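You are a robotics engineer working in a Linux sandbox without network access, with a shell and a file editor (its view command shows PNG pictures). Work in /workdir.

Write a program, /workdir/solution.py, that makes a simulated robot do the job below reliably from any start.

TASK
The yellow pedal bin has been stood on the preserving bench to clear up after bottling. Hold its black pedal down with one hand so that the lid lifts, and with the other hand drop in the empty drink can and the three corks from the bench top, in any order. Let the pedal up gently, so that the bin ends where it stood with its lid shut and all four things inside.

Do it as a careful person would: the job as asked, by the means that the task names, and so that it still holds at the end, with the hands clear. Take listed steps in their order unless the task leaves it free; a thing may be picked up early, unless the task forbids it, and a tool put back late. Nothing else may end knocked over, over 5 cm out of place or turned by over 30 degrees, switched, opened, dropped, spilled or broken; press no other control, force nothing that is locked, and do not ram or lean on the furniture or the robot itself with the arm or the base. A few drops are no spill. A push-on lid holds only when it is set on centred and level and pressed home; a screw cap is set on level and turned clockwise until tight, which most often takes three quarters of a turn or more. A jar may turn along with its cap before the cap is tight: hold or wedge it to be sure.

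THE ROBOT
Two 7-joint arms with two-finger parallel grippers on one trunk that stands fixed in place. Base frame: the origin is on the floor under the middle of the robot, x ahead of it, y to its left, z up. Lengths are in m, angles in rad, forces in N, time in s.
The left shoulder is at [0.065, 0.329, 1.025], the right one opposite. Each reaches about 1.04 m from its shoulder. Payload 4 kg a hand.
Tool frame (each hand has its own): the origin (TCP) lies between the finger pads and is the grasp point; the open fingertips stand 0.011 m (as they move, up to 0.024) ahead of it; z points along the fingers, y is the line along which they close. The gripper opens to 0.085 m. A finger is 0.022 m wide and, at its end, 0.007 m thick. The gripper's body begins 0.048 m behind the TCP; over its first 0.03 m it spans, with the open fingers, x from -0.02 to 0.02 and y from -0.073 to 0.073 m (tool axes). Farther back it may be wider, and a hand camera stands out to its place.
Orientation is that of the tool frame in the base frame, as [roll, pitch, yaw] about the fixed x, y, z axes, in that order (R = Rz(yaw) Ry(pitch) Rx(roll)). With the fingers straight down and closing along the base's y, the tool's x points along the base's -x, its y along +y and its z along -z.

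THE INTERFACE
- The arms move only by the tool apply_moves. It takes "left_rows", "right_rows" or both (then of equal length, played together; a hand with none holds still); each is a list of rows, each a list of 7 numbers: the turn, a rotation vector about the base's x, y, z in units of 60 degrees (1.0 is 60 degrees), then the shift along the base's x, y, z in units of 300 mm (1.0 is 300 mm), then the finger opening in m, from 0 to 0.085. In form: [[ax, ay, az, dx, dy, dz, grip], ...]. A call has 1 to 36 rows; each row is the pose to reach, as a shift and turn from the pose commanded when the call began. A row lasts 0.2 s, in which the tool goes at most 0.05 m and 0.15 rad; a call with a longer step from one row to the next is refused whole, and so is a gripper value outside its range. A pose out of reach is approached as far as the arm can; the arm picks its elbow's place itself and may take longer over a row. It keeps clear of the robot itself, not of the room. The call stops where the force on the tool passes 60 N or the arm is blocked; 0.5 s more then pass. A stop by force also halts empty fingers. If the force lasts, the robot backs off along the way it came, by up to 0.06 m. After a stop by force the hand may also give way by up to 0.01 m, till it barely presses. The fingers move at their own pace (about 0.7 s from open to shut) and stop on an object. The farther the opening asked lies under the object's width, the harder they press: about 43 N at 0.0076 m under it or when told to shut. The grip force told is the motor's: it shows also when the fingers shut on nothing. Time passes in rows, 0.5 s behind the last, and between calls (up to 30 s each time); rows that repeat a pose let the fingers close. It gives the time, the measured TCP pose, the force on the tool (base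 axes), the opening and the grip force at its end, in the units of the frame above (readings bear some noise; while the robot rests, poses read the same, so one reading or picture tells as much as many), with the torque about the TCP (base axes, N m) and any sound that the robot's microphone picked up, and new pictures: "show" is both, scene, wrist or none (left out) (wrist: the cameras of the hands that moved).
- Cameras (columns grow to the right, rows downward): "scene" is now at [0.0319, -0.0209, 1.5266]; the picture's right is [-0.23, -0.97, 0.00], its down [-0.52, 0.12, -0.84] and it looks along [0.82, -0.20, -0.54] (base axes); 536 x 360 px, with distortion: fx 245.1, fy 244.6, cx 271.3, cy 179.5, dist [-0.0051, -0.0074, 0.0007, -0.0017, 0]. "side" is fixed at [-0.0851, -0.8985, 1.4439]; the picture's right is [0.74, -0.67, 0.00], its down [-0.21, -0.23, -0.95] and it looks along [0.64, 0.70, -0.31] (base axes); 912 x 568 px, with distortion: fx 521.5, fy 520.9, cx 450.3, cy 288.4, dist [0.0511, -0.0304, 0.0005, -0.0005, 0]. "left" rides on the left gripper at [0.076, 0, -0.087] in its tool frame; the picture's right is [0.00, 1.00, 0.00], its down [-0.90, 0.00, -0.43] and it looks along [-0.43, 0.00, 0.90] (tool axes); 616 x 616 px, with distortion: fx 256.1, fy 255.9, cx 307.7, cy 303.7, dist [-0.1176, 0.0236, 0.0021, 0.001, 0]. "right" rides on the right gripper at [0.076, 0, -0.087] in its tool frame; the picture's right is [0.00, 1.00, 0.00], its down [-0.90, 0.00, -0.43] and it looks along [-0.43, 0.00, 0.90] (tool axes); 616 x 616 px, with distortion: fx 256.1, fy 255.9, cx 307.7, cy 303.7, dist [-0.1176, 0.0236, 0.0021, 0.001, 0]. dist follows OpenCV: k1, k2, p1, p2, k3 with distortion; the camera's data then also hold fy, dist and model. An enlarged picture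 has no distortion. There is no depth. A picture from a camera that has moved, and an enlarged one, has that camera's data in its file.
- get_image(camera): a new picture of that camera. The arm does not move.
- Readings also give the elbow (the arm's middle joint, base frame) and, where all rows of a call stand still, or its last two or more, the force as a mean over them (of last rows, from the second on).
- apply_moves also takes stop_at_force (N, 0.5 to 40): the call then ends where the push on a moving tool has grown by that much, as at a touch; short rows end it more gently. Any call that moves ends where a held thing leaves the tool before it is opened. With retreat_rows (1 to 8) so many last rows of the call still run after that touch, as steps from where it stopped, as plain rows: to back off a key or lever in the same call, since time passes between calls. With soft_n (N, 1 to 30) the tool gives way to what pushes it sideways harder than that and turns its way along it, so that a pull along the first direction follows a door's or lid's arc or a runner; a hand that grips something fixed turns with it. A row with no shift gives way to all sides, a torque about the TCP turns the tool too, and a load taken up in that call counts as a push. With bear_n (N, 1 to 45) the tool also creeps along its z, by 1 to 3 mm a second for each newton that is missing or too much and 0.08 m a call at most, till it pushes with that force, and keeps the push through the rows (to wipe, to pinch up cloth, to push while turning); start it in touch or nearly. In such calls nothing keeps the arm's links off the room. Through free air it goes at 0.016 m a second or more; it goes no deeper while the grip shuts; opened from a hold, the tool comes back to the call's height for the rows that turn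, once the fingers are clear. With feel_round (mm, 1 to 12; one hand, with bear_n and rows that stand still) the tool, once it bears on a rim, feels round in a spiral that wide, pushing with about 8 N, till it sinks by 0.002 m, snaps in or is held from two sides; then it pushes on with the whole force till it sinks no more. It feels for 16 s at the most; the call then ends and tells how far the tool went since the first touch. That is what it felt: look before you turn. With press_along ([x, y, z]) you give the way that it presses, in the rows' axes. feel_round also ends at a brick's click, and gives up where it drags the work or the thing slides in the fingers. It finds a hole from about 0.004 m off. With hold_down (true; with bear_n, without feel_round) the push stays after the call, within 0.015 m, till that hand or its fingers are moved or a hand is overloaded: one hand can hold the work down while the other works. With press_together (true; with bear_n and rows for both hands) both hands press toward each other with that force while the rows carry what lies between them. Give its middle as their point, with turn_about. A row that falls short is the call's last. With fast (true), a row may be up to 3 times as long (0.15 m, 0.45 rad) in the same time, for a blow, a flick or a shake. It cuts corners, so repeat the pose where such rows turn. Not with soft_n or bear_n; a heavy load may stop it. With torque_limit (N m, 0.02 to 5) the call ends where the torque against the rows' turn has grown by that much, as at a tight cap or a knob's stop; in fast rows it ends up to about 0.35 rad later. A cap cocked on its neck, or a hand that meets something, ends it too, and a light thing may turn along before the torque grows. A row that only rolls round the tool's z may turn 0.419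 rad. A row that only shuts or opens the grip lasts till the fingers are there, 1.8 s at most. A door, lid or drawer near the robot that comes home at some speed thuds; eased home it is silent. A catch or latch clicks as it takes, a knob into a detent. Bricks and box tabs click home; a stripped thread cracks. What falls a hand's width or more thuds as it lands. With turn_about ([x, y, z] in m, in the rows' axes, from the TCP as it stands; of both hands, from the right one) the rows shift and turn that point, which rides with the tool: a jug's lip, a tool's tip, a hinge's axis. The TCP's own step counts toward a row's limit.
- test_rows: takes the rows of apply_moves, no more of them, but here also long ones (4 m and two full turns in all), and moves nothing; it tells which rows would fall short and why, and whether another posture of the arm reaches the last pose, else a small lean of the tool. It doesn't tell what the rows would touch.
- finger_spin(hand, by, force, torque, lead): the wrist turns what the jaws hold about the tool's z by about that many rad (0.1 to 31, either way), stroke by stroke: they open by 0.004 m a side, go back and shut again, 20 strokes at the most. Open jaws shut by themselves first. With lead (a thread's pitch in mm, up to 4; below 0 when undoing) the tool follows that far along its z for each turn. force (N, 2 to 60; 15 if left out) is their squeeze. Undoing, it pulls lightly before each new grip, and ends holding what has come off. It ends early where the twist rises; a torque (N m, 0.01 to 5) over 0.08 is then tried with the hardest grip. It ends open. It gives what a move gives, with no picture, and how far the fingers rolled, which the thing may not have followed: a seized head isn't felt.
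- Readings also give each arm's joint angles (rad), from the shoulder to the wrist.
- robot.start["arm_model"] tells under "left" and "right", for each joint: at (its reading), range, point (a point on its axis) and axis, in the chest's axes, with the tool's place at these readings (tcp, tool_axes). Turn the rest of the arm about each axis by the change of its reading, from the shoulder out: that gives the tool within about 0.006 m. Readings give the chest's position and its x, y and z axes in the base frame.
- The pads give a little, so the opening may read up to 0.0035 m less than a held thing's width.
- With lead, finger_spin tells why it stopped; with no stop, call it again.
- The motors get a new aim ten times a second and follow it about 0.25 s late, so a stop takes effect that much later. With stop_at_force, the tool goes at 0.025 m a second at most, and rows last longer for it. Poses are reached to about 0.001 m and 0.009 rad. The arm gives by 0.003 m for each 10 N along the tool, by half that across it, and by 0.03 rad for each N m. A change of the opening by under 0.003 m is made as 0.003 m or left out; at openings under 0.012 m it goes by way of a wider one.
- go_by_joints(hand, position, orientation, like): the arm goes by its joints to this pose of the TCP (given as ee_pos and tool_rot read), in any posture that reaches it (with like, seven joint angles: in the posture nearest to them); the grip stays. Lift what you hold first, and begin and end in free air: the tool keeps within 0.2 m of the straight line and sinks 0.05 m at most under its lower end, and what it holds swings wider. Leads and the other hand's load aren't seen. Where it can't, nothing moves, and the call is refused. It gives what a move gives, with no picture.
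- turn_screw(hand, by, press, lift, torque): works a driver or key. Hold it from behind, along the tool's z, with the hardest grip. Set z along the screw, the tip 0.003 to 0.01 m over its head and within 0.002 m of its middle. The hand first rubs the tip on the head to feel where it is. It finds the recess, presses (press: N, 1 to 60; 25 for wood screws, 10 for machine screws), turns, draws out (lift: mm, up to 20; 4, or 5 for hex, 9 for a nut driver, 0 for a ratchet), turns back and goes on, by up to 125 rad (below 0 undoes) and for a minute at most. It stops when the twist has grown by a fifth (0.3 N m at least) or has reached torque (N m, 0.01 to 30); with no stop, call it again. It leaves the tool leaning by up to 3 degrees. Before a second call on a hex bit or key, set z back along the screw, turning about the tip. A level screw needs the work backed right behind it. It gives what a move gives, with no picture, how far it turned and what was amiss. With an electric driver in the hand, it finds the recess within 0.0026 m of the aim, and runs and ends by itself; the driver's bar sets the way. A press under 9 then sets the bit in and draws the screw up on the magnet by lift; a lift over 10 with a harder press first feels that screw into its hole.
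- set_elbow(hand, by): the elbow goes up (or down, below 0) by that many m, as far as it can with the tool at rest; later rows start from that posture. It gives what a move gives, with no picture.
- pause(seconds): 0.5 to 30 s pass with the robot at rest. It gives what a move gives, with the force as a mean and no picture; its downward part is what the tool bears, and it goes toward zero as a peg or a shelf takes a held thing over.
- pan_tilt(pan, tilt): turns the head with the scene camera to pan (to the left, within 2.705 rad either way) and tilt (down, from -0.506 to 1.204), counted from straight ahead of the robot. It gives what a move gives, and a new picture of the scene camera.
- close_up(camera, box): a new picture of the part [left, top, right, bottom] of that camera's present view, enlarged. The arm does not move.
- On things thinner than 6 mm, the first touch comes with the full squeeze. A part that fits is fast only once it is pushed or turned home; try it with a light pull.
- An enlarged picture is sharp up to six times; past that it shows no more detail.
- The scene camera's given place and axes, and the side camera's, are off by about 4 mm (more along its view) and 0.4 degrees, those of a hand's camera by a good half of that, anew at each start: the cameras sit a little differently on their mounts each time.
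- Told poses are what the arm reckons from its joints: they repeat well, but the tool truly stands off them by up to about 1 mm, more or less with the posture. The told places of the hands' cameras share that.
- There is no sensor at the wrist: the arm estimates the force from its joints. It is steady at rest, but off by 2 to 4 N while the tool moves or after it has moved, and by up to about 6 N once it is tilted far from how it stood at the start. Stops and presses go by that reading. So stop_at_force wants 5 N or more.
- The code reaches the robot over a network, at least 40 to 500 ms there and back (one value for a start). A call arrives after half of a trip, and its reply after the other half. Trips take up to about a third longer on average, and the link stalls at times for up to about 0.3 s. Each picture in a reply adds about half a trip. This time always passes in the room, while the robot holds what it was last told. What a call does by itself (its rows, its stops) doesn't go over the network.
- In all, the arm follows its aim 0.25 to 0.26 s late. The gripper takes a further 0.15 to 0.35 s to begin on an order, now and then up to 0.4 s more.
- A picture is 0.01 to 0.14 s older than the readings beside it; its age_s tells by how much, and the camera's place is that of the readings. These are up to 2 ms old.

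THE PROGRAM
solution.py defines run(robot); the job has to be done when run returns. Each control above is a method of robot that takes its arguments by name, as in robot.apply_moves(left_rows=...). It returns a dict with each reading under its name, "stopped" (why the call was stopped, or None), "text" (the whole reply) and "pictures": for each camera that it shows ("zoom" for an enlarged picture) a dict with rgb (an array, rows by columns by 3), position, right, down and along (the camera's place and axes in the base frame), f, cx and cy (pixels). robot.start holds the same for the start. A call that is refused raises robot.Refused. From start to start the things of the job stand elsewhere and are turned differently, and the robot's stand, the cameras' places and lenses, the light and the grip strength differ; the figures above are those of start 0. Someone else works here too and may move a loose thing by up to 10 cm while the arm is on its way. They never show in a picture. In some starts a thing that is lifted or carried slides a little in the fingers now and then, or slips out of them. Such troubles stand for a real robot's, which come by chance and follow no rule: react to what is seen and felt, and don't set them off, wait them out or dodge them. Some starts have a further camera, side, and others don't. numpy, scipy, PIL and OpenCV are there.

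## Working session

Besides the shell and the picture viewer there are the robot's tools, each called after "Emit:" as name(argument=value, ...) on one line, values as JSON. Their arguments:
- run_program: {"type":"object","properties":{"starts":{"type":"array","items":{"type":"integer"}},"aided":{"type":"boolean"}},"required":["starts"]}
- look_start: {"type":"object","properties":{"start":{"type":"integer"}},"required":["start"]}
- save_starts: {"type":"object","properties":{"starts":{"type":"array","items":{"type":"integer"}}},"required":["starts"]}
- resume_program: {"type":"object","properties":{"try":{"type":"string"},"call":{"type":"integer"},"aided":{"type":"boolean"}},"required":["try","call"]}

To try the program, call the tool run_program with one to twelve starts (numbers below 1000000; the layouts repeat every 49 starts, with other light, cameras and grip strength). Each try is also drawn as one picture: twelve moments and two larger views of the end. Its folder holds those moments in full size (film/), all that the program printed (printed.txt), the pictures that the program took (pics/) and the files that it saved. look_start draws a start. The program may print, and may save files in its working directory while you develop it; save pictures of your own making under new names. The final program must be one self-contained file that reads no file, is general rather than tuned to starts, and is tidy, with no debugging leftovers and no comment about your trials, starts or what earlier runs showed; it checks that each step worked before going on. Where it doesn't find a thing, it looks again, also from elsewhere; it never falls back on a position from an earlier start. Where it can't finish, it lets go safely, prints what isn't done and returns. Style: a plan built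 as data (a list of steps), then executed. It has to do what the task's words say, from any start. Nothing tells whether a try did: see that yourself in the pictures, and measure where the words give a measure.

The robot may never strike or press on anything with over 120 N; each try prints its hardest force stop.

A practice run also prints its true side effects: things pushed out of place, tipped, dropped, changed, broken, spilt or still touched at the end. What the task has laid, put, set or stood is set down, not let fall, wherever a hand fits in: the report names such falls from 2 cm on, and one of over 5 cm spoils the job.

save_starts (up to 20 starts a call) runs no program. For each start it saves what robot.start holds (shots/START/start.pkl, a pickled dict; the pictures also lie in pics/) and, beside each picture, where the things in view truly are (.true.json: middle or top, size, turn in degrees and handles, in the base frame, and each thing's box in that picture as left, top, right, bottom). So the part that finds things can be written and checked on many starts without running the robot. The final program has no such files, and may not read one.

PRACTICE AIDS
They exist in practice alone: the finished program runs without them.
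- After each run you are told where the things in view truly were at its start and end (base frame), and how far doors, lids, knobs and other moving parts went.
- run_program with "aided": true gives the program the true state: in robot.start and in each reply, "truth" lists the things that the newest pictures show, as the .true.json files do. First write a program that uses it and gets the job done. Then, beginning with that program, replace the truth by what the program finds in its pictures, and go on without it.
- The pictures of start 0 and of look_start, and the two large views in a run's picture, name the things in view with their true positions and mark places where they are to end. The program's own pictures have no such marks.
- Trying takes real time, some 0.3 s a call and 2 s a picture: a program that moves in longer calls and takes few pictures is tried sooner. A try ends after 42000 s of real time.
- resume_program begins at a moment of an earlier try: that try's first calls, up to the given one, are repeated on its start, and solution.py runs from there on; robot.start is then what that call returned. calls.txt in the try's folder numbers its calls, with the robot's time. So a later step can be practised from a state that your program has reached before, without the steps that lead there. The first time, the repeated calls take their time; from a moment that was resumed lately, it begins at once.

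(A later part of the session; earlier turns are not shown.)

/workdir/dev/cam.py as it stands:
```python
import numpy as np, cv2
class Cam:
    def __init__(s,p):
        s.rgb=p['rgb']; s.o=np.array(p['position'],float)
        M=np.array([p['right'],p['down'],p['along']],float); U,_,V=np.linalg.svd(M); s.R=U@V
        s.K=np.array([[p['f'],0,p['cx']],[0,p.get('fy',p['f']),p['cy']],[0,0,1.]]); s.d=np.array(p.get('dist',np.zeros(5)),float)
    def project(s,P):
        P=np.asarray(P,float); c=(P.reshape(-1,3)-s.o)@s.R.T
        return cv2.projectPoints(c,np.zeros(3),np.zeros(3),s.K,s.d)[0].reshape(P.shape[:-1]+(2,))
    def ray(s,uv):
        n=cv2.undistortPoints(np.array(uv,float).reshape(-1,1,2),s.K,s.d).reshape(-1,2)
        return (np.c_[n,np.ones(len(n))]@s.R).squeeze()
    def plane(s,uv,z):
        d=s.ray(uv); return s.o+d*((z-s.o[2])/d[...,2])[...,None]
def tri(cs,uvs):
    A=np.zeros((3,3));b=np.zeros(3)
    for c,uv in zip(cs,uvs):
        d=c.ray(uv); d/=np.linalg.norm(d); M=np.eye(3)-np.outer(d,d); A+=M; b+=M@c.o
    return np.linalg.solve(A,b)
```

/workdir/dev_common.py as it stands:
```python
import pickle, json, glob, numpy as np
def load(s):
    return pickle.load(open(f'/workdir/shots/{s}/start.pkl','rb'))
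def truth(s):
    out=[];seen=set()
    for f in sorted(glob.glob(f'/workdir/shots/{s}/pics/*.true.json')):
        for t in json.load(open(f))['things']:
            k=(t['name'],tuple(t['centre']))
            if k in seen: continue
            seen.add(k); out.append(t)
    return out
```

Emit:
run_program(starts=[0,2,3,4,5,6,7,8,9,10,11,12], aided=true)

```text
start 0: the program ran to its end; ended at 28 s after 15 calls; force stops 0; side effects: none; picture: runs/010_start0/film.png
truly, at the start (base frame, m): empty lemonade can middle [0.532, -0.604, 0.917], turned 58.0 degrees; yellow recycling bin middle [0.809, 0.07, 1.032], turned -139.0 degrees; cork middle [0.562, -0.006, 0.881], turned -25.0 degrees; cork middle [0.519, -0.087, 0.881], turned -26.0 degrees; cork middle [0.465, -0.041, 0.881], turned 157.0 degrees; vinegar cruet middle [0.55, 0.231, 0.902], turned -90.0 degrees; lettuce middle [0.55, 0.6, 0.906], turned -90.0 degrees; vinegar crock tap middle [0.765, 0.38, 1.043], turned to 0.0 degrees (shut 0.0, open 90.0); yellow recycling bin pedal middle [0.711, 0.184, 0.899], turned to -0.0 degrees (shut 0.0, open 6.0); tall fridge-freezer fridge door middle [0.401, -1.019, 1.262], turned to 0.0 degrees (shut 0.0, open 112.0)
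truly, at the end (base frame, m): empty lemonade can middle [0.532, -0.604, 0.917], turned 58.0 degrees; yellow recycling bin middle [0.809, 0.07, 1.032], turned -139.0 degrees; cork middle [0.562, -0.006, 0.881], turned -25.0 degrees; cork middle [0.519, -0.087, 0.881], turned -26.0 degrees; cork middle [0.465, -0.041, 0.881], turned 157.0 degrees; vinegar cruet middle [0.55, 0.231, 0.902], turned -90.0 degrees; yellow recycling bin pedal middle [0.711, 0.184, 0.899], turned to -0.0 degrees (shut 0.0, open 6.0); yellow recycling bin lid middle [0.808, 0.071, 1.223], turned to -0.0 degrees (shut 0.0, open 94.0); box of cat biscuits middle [0.524, -0.153, 0.625], turned -89.0 degrees
truly, parts that move: vinegar crock tap turns from 0 (shut) to 90 (open) degrees: 0 at the start, 0 to 0 on the way, 0 at the end; yellow recycling bin pedal turns from 0 (shut) to 6 (open) degrees: -0 at the start, -0 to -0 on the way, -0 at the end; tall fridge-freezer fridge door turns from 0 (shut) to 112 (open) degrees: 0 at the start, 0 to 0 on the way, 0 at the end; yellow recycling bin lid turns from 0 (shut) to 94 (open) degrees: -0 at the start, -0 to -0 on the way, -0 at the end

start 2: the program ran to its end; ended at 32 s after 15 calls; force stops 0; side effects: none; picture: runs/010_start2/film.png
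truly, at the start (base frame, m): empty lemonade can middle [0.5, -0.306, 0.917], turned -94.0 degrees; yellow recycling bin middle [0.818, -0.108, 1.032], turned -75.0 degrees; cork middle [0.49, 0.251, 0.881], turned -58.0 degrees; cork middle [0.535, 0.206, 0.881], turned -99.0 degrees; cork middle [0.815, 0.182, 0.881], turned 36.0 degrees; vinegar cruet middle [0.55, 0.408, 0.902], turned -90.0 degrees; lettuce middle [0.55, 0.6, 0.906], turned -90.0 degrees; vinegar crock tap middle [0.765, 0.38, 1.043], turned to 0.0 degrees (shut 0.0, open 90.0); yellow recycling bin pedal middle [0.673, -0.146, 0.899], turned to -0.0 degrees (shut 0.0, open 6.0)
truly, at the end (base frame, m): empty lemonade can middle [0.5, -0.306, 0.917], turned -94.0 degrees; yellow recycling bin middle [0.818, -0.108, 1.032], turned -75.0 degrees; cork middle [0.49, 0.251, 0.881], turned -58.0 degrees; cork middle [0.535, 0.206, 0.881], turned -99.0 degrees; cork middle [0.815, 0.182, 0.881], turned 36.0 degrees; vinegar cruet middle [0.55, 0.408, 0.902], turned -90.0 degrees; yellow recycling bin pedal middle [0.673, -0.146, 0.899], turned to -0.0 degrees (shut 0.0, open 6.0); vinegar crock tap middle [0.765, 0.38, 1.043], turned to 0.0 degrees (shut 0.0, open 90.0); lettuce middle [0.55, 0.6, 0.906], turned -90.0 degrees; yellow recycling bin lid middle [0.817, -0.108, 1.223], turned to -0.0 degrees (shut 0.0, open 94.0)
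truly, parts that move: vinegar crock tap turns from 0 (shut) to 90 (open) degrees: 0 at the start, 0 to 0 on the way, 0 at the end; yellow recycling bin pedal turns from 0 (shut) to 6 (open) degrees: -0 at the start, -0 to -0 on the way, -0 at the end; yellow recycling bin lid turns from 0 (shut) to 94 (open) degrees: -0 at the start, -0 to -0 on the way, -0 at the end

start 3: the program ran to its end; ended at 27 s after 15 calls; force stops 0; side effects: none; picture: runs/010_start3/film.png
truly, at the start (base frame, m): empty lemonade can middle [0.587, -0.322, 0.917], turned -163.0 degrees; yellow recycling bin middle [0.867, 0.107, 1.032], turned 152.0 degrees; cork middle [0.486, 0.196, 0.881], turned -34.0 degrees; cork middle [0.586, 0.301, 0.881], turned -24.0 degrees; cork middle [0.641, 0.139, 0.881], turned -173.0 degrees; vinegar cruet middle [0.55, 0.367, 0.902], turned -90.0 degrees
truly, at the end (base frame, m): empty lemonade can middle [0.587, -0.322, 0.917], turned -163.0 degrees; yellow recycling bin middle [0.867, 0.107, 1.032], turned 152.0 degrees; cork middle [0.486, 0.196, 0.881], turned -34.0 degrees; cork middle [0.586, 0.301, 0.881], turned -24.0 degrees; cork middle [0.641, 0.139, 0.881], turned -173.0 degrees; vinegar cruet middle [0.55, 0.367, 0.902], turned -90.0 degrees; can crusher middle [0.838, -0.22, 0.934], turned -90.0 degrees; can crusher lever middle [0.929, -0.22, 1.123], turned to 85.0 degrees (shut 0.0, open 85.0); yellow recycling bin lid middle [0.868, 0.108, 1.223], turned to -0.0 degrees (shut 0.0, open 94.0); yellow recycling bin pedal middle [0.939, 0.239, 0.899], turned to -0.0 degrees (shut 0.0, open 6.0); vinegar crock middle [0.849, 0.58, 1.014], turned -90.0 degrees
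truly, parts that move: tall fridge-freezer fridge door turns from 0 (shut) to 112 (open) degrees: 0 at the start, 0 to 0 on the way, 0 at the end; yellow recycling bin lid turns from 0 (shut) to 94 (open) degrees: -0 at the start, -0 to -0 on the way, -0 at the end; vinegar crock tap turns from 0 (shut) to 90 (open) degrees: 0 at the start, 0 to 0 on the way, 0 at the end; yellow recycling bin pedal turns from 0 (shut) to 6 (open) degrees: -0 at the start, -0 to -0 on the way, -0 at the end; can crusher lever turns from 0 (shut) to 85 (open) degrees: 85 at the start, 85 to 85 on the way, 85 at the end

start 4: the program ran to its end; ended at 27 s after 15 calls; force stops 0; side effects: none; picture: runs/010_start4/film.png
truly, at the start (base frame, m): empty lemonade can middle [0.551, -0.09, 0.917], turned 137.0 degrees; yellow recycling bin middle [0.86, 0.155, 1.032], turned 80.0 degrees; cork middle [0.614, 0.35, 0.881], turned -9.0 degrees; cork middle [0.589, 0.507, 0.881], turned 153.0 degrees; cork middle [0.528, 0.008, 0.881], turned -66.0 degrees; vinegar cruet middle [0.55, 0.38, 0.902], turned -90.0 degrees; vinegar crock tap middle [0.765, 0.43, 1.043], turned to 0.0 degrees (shut 0.0, open 90.0); lettuce middle [0.55, 0.65, 0.906], turned -90.0 degrees
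truly, at the end (base frame, m): empty lemonade can middle [0.551, -0.09, 0.917], turned 137.0 degrees; yellow recycling bin middle [0.86, 0.155, 1.032], turned 80.0 degrees; cork middle [0.614, 0.35, 0.881], turned -9.0 degrees; cork middle [0.589, 0.507, 0.881], turned 153.0 degrees; cork middle [0.528, 0.008, 0.881], turned -66.0 degrees; vinegar cruet middle [0.55, 0.38, 0.902], turned -90.0 degrees; lettuce middle [0.55, 0.65, 0.906], turned -90.0 degrees; vinegar crock tap middle [0.765, 0.43, 1.043], turned to 0.0 degrees (shut 0.0, open 90.0); vinegar crock middle [0.849, 0.43, 1.014], turned -90.0 degrees; empty preserving jar lid middle [0.545, 0.503, 0.649], turned to -0.0 degrees (shut 0.0, open 115.0); empty preserving jar lid middle [0.545, 0.639, 0.649], turned to -0.0 degrees (shut 0.0, open 115.0); salad spinner lid middle [0.778, 0.85, 0.999], turned to -0.0 degrees (shut 0.0, open 100.0); green watering jug middle [0.55, 0.909, 0.935], turned -90.0 degrees
truly, parts that move: vinegar crock tap turns from 0 (shut) to 90 (open) degrees: 0 at the start, 0 to 0 on the way, 0 at the end; yellow recycling bin lid turns from 0 (shut) to 94 (open) degrees: -0 at the start, -0 to -0 on the way, -0 at the end; empty preserving jar lid turns from 0 (shut) to 115 (open) degrees: -0 at the start, -0 to -0 on the way, -0 at the end; empty preserving jar lid turns from 0 (shut) to 115 (open) degrees: -0 at the start, -0 to -0 on the way, -0 at the end; salad spinner lid turns from 0 (shut) to 100 (open) degrees: -0 at the start, -0 to -0 on the way, -0 at the end

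start 5: the program ran to its end; ended at 32 s after 15 calls; force stops 0; side effects: none; picture: runs/010_start5/film.png
truly, at the start (base frame, m): empty lemonade can middle [0.528, -0.328, 0.917], turned 41.0 degrees; yellow recycling bin middle [0.81, -0.15, 1.032], turned -11.0 degrees; cork middle [0.501, -0.122, 0.881], turned 100.0 degrees; cork middle [0.599, -0.064, 0.881], turned -71.0 degrees; cork middle [0.478, 0.083, 0.881], turned 174.0 degrees; vinegar cruet middle [0.55, 0.25, 0.902], turned -90.0 degrees; lettuce middle [0.55, 0.6, 0.906], turned -90.0 degrees; vinegar crock tap middle [0.765, 0.38, 1.043], turned to 0.0 degrees (shut 0.0, open 90.0)
truly, at the end (base frame, m): empty lemonade can middle [0.528, -0.328, 0.917], turned 41.0 degrees; yellow recycling bin middle [0.81, -0.15, 1.032], turned -11.0 degrees; cork middle [0.501, -0.122, 0.881], turned 100.0 degrees; cork middle [0.599, -0.064, 0.881], turned -71.0 degrees; cork middle [0.478, 0.083, 0.881], turned 174.0 degrees; vinegar cruet middle [0.55, 0.25, 0.902], turned -90.0 degrees; yellow recycling bin pedal middle [0.781, -0.297, 0.899], turned to -0.0 degrees (shut 0.0, open 6.0); yellow recycling bin lid middle [0.81, -0.151, 1.223], turned to -0.0 degrees (shut 0.0, open 94.0); can crusher middle [0.838, -0.42, 0.934], turned -90.0 degrees
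truly, parts that move: vinegar crock tap turns from 0 (shut) to 90 (open) degrees: 0 at the start, 0 to 0 on the way, 0 at the end; yellow recycling bin lid turns from 0 (shut) to 94 (open) degrees: -0 at the start, -0 to -0 on the way, -0 at the end; yellow recycling bin pedal turns from 0 (shut) to 6 (open) degrees: -0 at the start, -0 to -0 on the way, -0 at the end

start 6: the program ran to its end; ended at 27 s after 14 calls; force stops 0; side effects: none; picture: runs/010_start6/film.png
truly, at the start (base frame, m): empty lemonade can middle [0.609, -0.204, 0.917], turned -145.0 degrees; yellow recycling bin middle [0.728, 0.175, 1.032], turned 86.0 degrees; cork middle [0.563, 0.329, 0.881], turned 180.0 degrees; cork middle [0.541, 0.532, 0.881], turned -134.0 degrees; cork middle [0.554, 0.212, 0.881], turned 141.0 degrees; vinegar cruet middle [0.566, 0.41, 0.902], turned -90.0 degrees; yellow recycling bin lid middle [0.729, 0.175, 1.223], turned to -0.0 degrees (shut 0.0, open 94.0); lettuce middle [0.6, 0.65, 0.906], turned -90.0 degrees
truly, at the end (base frame, m): empty lemonade can middle [0.609, -0.204, 0.917], turned -145.0 degrees; yellow recycling bin middle [0.728, 0.175, 1.032], turned 86.0 degrees; cork middle [0.563, 0.329, 0.881], turned 180.0 degrees; cork middle [0.541, 0.532, 0.881], turned -134.0 degrees; cork middle [0.554, 0.212, 0.881], turned 141.0 degrees; vinegar cruet middle [0.566, 0.41, 0.902], turned -90.0 degrees; lettuce middle [0.6, 0.65, 0.906], turned -90.0 degrees; vinegar crock tap middle [0.815, 0.43, 1.043], turned to 0.0 degrees (shut 0.0, open 90.0); empty preserving jar lid middle [0.595, 0.503, 0.649], turned to -0.0 degrees (shut 0.0, open 115.0); empty preserving jar lid middle [0.595, 0.639,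 0.649], turned to -0.0 degrees (shut 0.0, open 115.0); green watering jug middle [0.6, 0.909, 0.935], turned -90.0 degrees; can crusher middle [0.888, -0.37, 0.934], turned -90.0 degrees; yellow recycling bin lid middle [0.729, 0.175, 1.223], turned to -0.0 degrees (shut 0.0, open 94.0)
truly, parts that move: yellow recycling bin lid turns from 0 (shut) to 94 (open) degrees: -0 at the start, -0 to -0 on the way, -0 at the end; vinegar crock tap turns from 0 (shut) to 90 (open) degrees: 0 at the start, 0 to 0 on the way, 0 at the end; empty preserving jar lid turns from 0 (shut) to 115 (open) degrees: -0 at the start, -0 to -0 on the way, -0 at the end; empty preserving jar lid turns from 0 (shut) to 115 (open) degrees: -0 at the start, -0 to -0 on the way, -0 at the end

start 7: the program ran to its end; ended at 30 s after 15 calls; force stops 0; side effects: none; picture: runs/010_start7/film.png
truly, at the start (base frame, m): empty lemonade can middle [0.546, -0.564, 0.917], turned -69.0 degrees; yellow recycling bin middle [0.895, 0.048, 1.032], turned 20.0 degrees; cork middle [0.515, -0.179, 0.881], turned 50.0 degrees; cork middle [0.49, 0.155, 0.881], turned 63.0 degrees; cork middle [0.678, 0.141, 0.881], turned 66.0 degrees; vinegar cruet middle [0.55, 0.24, 0.902], turned -90.0 degrees; lettuce middle [0.55, 0.6, 0.906], turned -90.0 degrees; vinegar crock tap middle [0.765, 0.38, 1.043], turned to 0.0 degrees (shut 0.0, open 90.0)
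truly, at the end (base frame, m): empty lemonade can middle [0.546, -0.564, 0.917], turned -69.0 degrees; yellow recycling bin middle [0.895, 0.048, 1.032], turned 20.0 degrees; cork middle [0.515, -0.179, 0.881], turned 50.0 degrees; cork middle [0.49, 0.155, 0.881], turned 63.0 degrees; cork middle [0.678, 0.141, 0.881], turned 66.0 degrees; vinegar cruet middle [0.55, 0.24, 0.902], turned -90.0 degrees; vinegar crock tap middle [0.765, 0.38, 1.043], turned to 0.0 degrees (shut 0.0, open 90.0)
truly, parts that move: vinegar crock tap turns from 0 (shut) to 90 (open) degrees: 0 at the start, 0 to 0 on the way, 0 at the end

start 8: the program ran to its end; ended at 26 s after 15 calls; force stops 0; side effects: none; picture: runs/010_start8/film.png
truly, at the start (base frame, m): empty lemonade can middle [0.538, -0.583, 0.917], turned -144.0 degrees; yellow recycling bin middle [0.894, 0.005, 1.032], turned -155.0 degrees; cork middle [0.512, -0.024, 0.881], turned -31.0 degrees; cork middle [0.523, 0.286, 0.881], turned 6.0 degrees; cork middle [0.598, 0.076, 0.881], turned -20.0 degrees; vinegar cruet middle [0.6, 0.228, 0.902], turned -90.0 degrees; lettuce middle [0.6, 0.55, 0.906], turned -90.0 degrees
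truly, at the end (base frame, m): empty lemonade can middle [0.538, -0.583, 0.917], turned -144.0 degrees; yellow recycling bin middle [0.894, 0.005, 1.032], turned -155.0 degrees; cork middle [0.512, -0.024, 0.881], turned -31.0 degrees; cork middle [0.523, 0.286, 0.881], turned 6.0 degrees; cork middle [0.598, 0.076, 0.881], turned -20.0 degrees; vinegar cruet middle [0.6, 0.228, 0.902], turned -90.0 degrees; lettuce middle [0.6, 0.55, 0.906], turned -90.0 degrees; vinegar crock tap middle [0.815, 0.33, 1.043], turned to 0.0 degrees (shut 0.0, open 90.0); yellow recycling bin pedal middle [0.83, 0.141, 0.899], turned to -0.0 degrees (shut 0.0, open 6.0); empty preserving jar lid middle [0.595, 0.403, 0.649], turned to -0.0 degrees (shut 0.0, open 115.0)
truly, parts that move: vinegar crock tap turns from 0 (shut) to 90 (open) degrees: 0 at the start, 0 to 0 on the way, 0 at the end; yellow recycling bin pedal turns from 0 (shut) to 6 (open) degrees: -0 at the start, -0 to -0 on the way, -0 at the end; empty preserving jar lid turns from 0 (shut) to 115 (open) degrees: -0 at the start, -0 to -0 on the way, -0 at the end

start 9: the program ran to its end; ended at 30 s after 15 calls; force stops 0; side effects: none; picture: runs/010_start9/film.png
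truly, at the start (base frame, m): empty lemonade can middle [0.563, -0.535, 0.917], turned -113.0 degrees; yellow recycling bin middle [0.859, 0.041, 1.032], turned 115.0 degrees; cork middle [0.615, 0.201, 0.881], turned 31.0 degrees; cork middle [0.597, 0.4, 0.881], turned -61.0 degrees; cork middle [0.606, -0.053, 0.881], turned 58.0 degrees; vinegar cruet middle [0.55, 0.31, 0.902], turned -90.0 degrees; vinegar crock tap middle [0.765, 0.43, 1.043], turned to 0.0 degrees (shut 0.0, open 90.0); lettuce middle [0.55, 0.65, 0.906], turned -90.0 degrees; tall fridge-freezer fridge door middle [0.401, -0.969, 1.262], turned to 0.0 degrees (shut 0.0, open 112.0)
truly, at the end (base frame, m): empty lemonade can middle [0.563, -0.535, 0.917], turned -113.0 degrees; yellow recycling bin middle [0.859, 0.041, 1.032], turned 115.0 degrees; cork middle [0.615, 0.201, 0.881], turned 31.0 degrees; cork middle [0.597, 0.4, 0.881], turned -61.0 degrees; cork middle [0.606, -0.053, 0.881], turned 58.0 degrees; vinegar cruet middle [0.55, 0.31, 0.902], turned -90.0 degrees; vinegar crock tap middle [0.765, 0.43, 1.043], turned to 0.0 degrees (shut 0.0, open 90.0); lettuce middle [0.55, 0.65, 0.906], turned -90.0 degrees; vinegar crock middle [0.849, 0.43, 1.014], turned -90.0 degrees; empty preserving jar lid middle [0.545, 0.503, 0.649], turned to -0.0 degrees (shut 0.0, open 115.0); can crusher middle [0.838, -0.37, 0.934], turned -90.0 degrees
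truly, parts that move: vinegar crock tap turns from 0 (shut) to 90 (open) degrees: 0 at the start, 0 to 0 on the way, 0 at the end; tall fridge-freezer fridge door turns from 0 (shut) to 112 (open) degrees: 0 at the start, 0 to 0 on the way, 0 at the end; yellow recycling bin lid turns from 0 (shut) to 94 (open) degrees: -0 at the start, -0 to -0 on the way, -0 at the end; empty preserving jar lid turns from 0 (shut) to 115 (open) degrees: -0 at the start, -0 to -0 on the way, -0 at the end

start 10: the program ran to its end; ended at 29 s after 15 calls; force stops 0; side effects: none; picture: runs/010_start10/film.png
truly, at the start (base frame, m): empty lemonade can middle [0.65, -0.322, 0.917], turned -131.0 degrees; yellow recycling bin middle [0.817, -0.094, 1.032], turned -68.0 degrees; cork middle [0.576, -0.137, 0.881], turned 146.0 degrees; cork middle [0.611, 0.307, 0.881], turned -180.0 degrees; cork middle [0.524, 0.204, 0.881], turned 148.0 degrees; vinegar cruet middle [0.6, 0.233, 0.902], turned -90.0 degrees; yellow recycling bin pedal middle [0.678, -0.149, 0.899], turned to -0.0 degrees (shut 0.0, open 6.0); lettuce middle [0.6, 0.65, 0.906], turned -90.0 degrees
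truly, at the end (base frame, m): empty lemonade can middle [0.65, -0.322, 0.917], turned -131.0 degrees; yellow recycling bin middle [0.817, -0.094, 1.032], turned -68.0 degrees; cork middle [0.576, -0.137, 0.881], turned 146.0 degrees; cork middle [0.611, 0.307, 0.881], turned -180.0 degrees; cork middle [0.524, 0.204, 0.881], turned 148.0 degrees; vinegar cruet middle [0.6, 0.233, 0.902], turned -90.0 degrees; yellow recycling bin pedal middle [0.678, -0.149, 0.899], turned to -0.0 degrees (shut 0.0, open 6.0); yellow recycling bin lid middle [0.816, -0.094, 1.223], turned to -0.0 degrees (shut 0.0, open 94.0); lettuce middle [0.6, 0.65, 0.906], turned -90.0 degrees; can crusher middle [0.888, -0.37, 0.934], turned -90.0 degrees; can crusher lever middle [0.979, -0.37, 1.123], turned to 85.0 degrees (shut 0.0, open 85.0); vinegar crock middle [0.899, 0.43, 1.014], turned -90.0 degrees; empty preserving jar lid middle [0.595, 0.503, 0.649], turned to -0.0 degrees (shut 0.0, open 115.0)
truly, parts that move: yellow recycling bin pedal turns from 0 (shut) to 6 (open) degrees: -0 at the start, -0 to -0 on the way, -0 at the end; yellow recycling bin lid turns from 0 (shut) to 94 (open) degrees: -0 at the start, -0 to -0 on the way, -0 at the end; vinegar crock tap turns from 0 (shut) to 90 (open) degrees: 0 at the start, 0 to 0 on the way, 0 at the end; empty preserving jar lid turns from 0 (shut) to 115 (open) degrees: -0 at the start, -0 to -0 on the way, -0 at the end; can crusher lever turns from 0 (shut) to 85 (open) degrees: 85 at the start, 85 to 85 on the way, 85 at the end

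start 11: the program ran to its end; ended at 30 s after 15 calls; force stops 0; side effects: none; picture: runs/010_start11/film.png
truly, at the start (base frame, m): empty lemonade can middle [0.589, -0.231, 0.917], turned -139.0 degrees; yellow recycling bin middle [0.912, 0.075, 1.032], turned -49.0 degrees; cork middle [0.596, 0.242, 0.881], turned 86.0 degrees; cork middle [0.468, 0.19, 0.881], turned 59.0 degrees; cork middle [0.635, 0.015, 0.881], turned -111.0 degrees; vinegar cruet middle [0.617, 0.36, 0.902], turned -90.0 degrees; lettuce middle [0.55, 0.6, 0.906], turned -90.0 degrees; vinegar crock tap middle [0.765, 0.38, 1.043], turned to 0.0 degrees (shut 0.0, open 90.0)
truly, at the end (base frame, m): empty lemonade can middle [0.589, -0.231, 0.917], turned -139.0 degrees; yellow recycling bin middle [0.912, 0.075, 1.032], turned -49.0 degrees; cork middle [0.596, 0.242, 0.881], turned 86.0 degrees; cork middle [0.468, 0.19, 0.881], turned 59.0 degrees; cork middle [0.635, 0.015, 0.881], turned -111.0 degrees; vinegar cruet middle [0.617, 0.36, 0.902], turned -90.0 degrees; yellow recycling bin pedal middle [0.799, -0.023, 0.899], turned to -0.0 degrees (shut 0.0, open 6.0); vinegar crock tap middle [0.765, 0.38, 1.043], turned to 0.0 degrees (shut 0.0, open 90.0); can crusher middle [0.838, -0.42, 0.934], turned -90.0 degrees; can crusher lever middle [0.929, -0.42, 1.123], turned to 85.0 degrees (shut 0.0, open 85.0); lettuce middle [0.55, 0.6, 0.906], turned -90.0 degrees
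truly, parts that move: vinegar crock tap turns from 0 (shut) to 90 (open) degrees: 0 at the start, 0 to 0 on the way, 0 at the end; yellow recycling bin pedal turns from 0 (shut) to 6 (open) degrees: -0 at the start, -0 to -0 on the way, -0 at the end; can crusher lever turns from 0 (shut) to 85 (open) degrees: 85 at the start, 85 to 85 on the way, 85 at the end

start 12: the program ran to its end; ended at 30 s after 15 calls; force stops 0; side effects: none; picture: runs/010_start12/film.png
truly, at the start (base frame, m): empty lemonade can middle [0.558, -0.065, 0.917], turned -98.0 degrees; yellow recycling bin middle [0.827, 0.08, 1.032], turned -76.0 degrees; cork middle [0.563, 0.229, 0.881], turned -61.0 degrees; cork middle [0.501, 0.216, 0.881], turned 87.0 degrees; cork middle [0.523, 0.352, 0.881], turned 116.0 degrees; vinegar cruet middle [0.55, 0.485, 0.902], turned -90.0 degrees; lettuce middle [0.55, 0.6, 0.906], turned -90.0 degrees; vinegar crock tap middle [0.765, 0.38, 1.043], turned to 0.0 degrees (shut 0.0, open 90.0)
truly, at the end (base frame, m): empty lemonade can middle [0.558, -0.065, 0.917], turned -98.0 degrees; yellow recycling bin middle [0.827, 0.08, 1.032], turned -76.0 degrees; cork middle [0.563, 0.229, 0.881], turned -61.0 degrees; cork middle [0.501, 0.216, 0.881], turned 87.0 degrees; cork middle [0.523, 0.352, 0.881], turned 116.0 degrees; vinegar cruet middle [0.55, 0.485, 0.902], turned -90.0 degrees; yellow recycling bin pedal middle [0.681, 0.045, 0.899], turned to -0.0 degrees (shut 0.0, open 6.0); lettuce middle [0.55, 0.6, 0.906], turned -90.0 degrees; vinegar crock tap middle [0.765, 0.38, 1.043], turned to 0.0 degrees (shut 0.0, open 90.0); yellow recycling bin lid middle [0.826, 0.08, 1.223], turned to -0.0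 degrees (shut 0.0, open 94.0); empty preserving jar lid middle [0.545, 0.453, 0.649], turned to -0.0 degrees (shut 0.0, open 115.0); vinegar crock middle [0.849, 0.38, 1.014], turned -90.0 degrees
truly, parts that move: vinegar crock tap turns from 0 (shut) to 90 (open) degrees: 0 at the start, 0 to 0 on the way, 0 at the end; yellow recycling bin lid turns from 0 (shut) to 94 (open) degrees: -0 at the start, -0 to -0 on the way, -0 at the end; yellow recycling bin pedal turns from 0 (shut) to 6 (open) degrees: -0 at the start, -0 to -0 on the way, -0 at the end; empty preserving jar lid turns from 0 (shut) to 115 (open) degrees: -0 at the start, -0 to -0 on the way, -0 at the end
```

```bash
cd /workdir; cat > dev/t_col.py <<'E'
import pickle,sys,glob; sys.path.insert(0,'dev'); sys.path.insert(0,'.')
from cam import *
from dev_common import *
np.set_printoptions(precision=2,suppress=True,linewidth=200)
def lc(rgb): 
    L=np.log(rgb.astype(np.float32)+4); return np.dstack([L[...,1],L[...,0]-L[...,1],L[...,1]-L[...,2]])
rows=[]
for s in range(52):
    if s in (1,22,50): continue
    d=load(s); T=truth(s); c=Cam(d['pictures']['scene']); f=lc(cv2.GaussianBlur(c.rgb,(0,0),1))
    g=lambda n:[np.array(t['centre']) for t in T if t['name']==n]
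    def at(P):
        uv=c.project(np.array(P)).round().astype(int); 
        return f[np.clip(uv[1],0,359),np.clip(uv[0],0,535)]
    b=g('yellow recycling bin')[0]
    wood=np.median([at([x,y,.86]) for x in (.5,.55,.6,.65) for y in np.arange(-.3,.2,.02)],0)
    r=[wood,at(b)-wood,at([*b[:2],1.24])-wood,at([1.1,-.1,1.3])-wood,at(g('vinegar cruet')[0])-wood]
    tap=g('vinegar crock tap'); r.append(at(tap[0]+[.1,0,.08])-wood if tap else np.full(3,np.nan))
    rows.append(r)
rows=np.array(rows)
for k,n in enumerate(['wood','bin','lid','wall','cruet','crock']):
    print(n); print(np.nanpercentile(rows[:,k],[0,10,50,90,100],axis=0).T)
E
python3 dev/t_col.py; python3 - <<'E'
import pickle,sys,glob; sys.path.insert(0,'/workdir/dev')
from cam import *
out=[]
for s in (4,6,7,10):
    S=pickle.load(open(f'/workdir/runs/010_start{s}/saved.pkl','rb'))
    xs=np.arange(1.15,.3,-.002); ys=np.arange(.85,-.8,-.002); P=np.dstack([*np.meshgrid(xs,ys,indexing='ij'),np.full((len(xs),len(ys)),.86)])
    O=np.zeros(P.shape,np.uint8)
    for k in ['over']+[k for k in S if k[0]=='t']:
        c=Cam(S[k][0]); uv=c.project(P).astype(np.float32); cv2.remap(c.rgb,uv[...,0],uv[...,1],cv2.INTER_LINEAR,dst=O,borderMode=cv2.BORDER_TRANSPARENT)
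    out.append(O); print(s,[(k,round(S[k][0]['f']),round(S[k][0]['cx']),round(S[k][0]['cy'])) for k in S if k[0] in 'to'])
cv2.imwrite('/workdir/view/a.png',np.vstack([np.hstack(out[:2]),np.hstack(out[2:])])[...,::-1])
E
```

```text
wood
[[4.49 4.64 4.8  4.99 5.1 ]
 [0.16 0.25 0.28 0.31 0.38]
 [0.39 0.45 0.49 0.53 0.58]]
bin
[[-0.01  0.05  0.07  0.13  0.24]
 [-0.05 -0.04 -0.03 -0.02 -0.01]
 [ 0.56  0.57  0.61  0.65  0.69]]
lid
[[ 0.02  0.14  0.19  0.31  0.36]
 [-0.08 -0.07 -0.06 -0.05 -0.05]
 [ 0.31  0.37  0.45  0.53  0.55]]
wall
[[ 0.09  0.24  0.28  0.37  0.43]
 [-0.22 -0.21 -0.2  -0.18 -0.18]
 [-0.37 -0.36 -0.35 -0.34 -0.32]]
cruet
[[-1.34 -0.38 -0.15 -0.07 -0.05]
 [-0.18 -0.11 -0.08 -0.06 -0.03]
 [-0.35 -0.06 -0.01  0.02  0.04]]
crock
[[-0.44 -0.16 -0.02  0.12  0.48]
 [-0.15 -0.05 -0.    0.07  0.14]
 [-0.38 -0.26 -0.21 -0.1   0.12]]
4 [('over', 276, 271, 180), ('t00', 814, 627, 385), ('t01', 814, 99, 385), ('t10', 811, 804, 59), ('t11', 819, 277, 58), ('t12', 800, -246, 59)]
6 [('over', 269, 271, 180), ('t00', 793, 627, 385), ('t01', 794, 99, 385), ('t10', 789, 803, 59), ('t11', 798, 277, 58), ('t12', 779, -246, 60)]
7 [('over', 245, 271, 180), ('t00', 718, 626, 385), ('t01', 719, 99, 385), ('t10', 711, 800, 59), ('t11', 726, 277, 58), ('t12', 701, -243, 60)]
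10 [('over', 266, 271, 180), ('t00', 783, 626, 385), ('t01', 784, 99, 385), ('t10', 780, 803, 59), ('t11', 790, 277, 58), ('t12', 769, -245, 60)]
```

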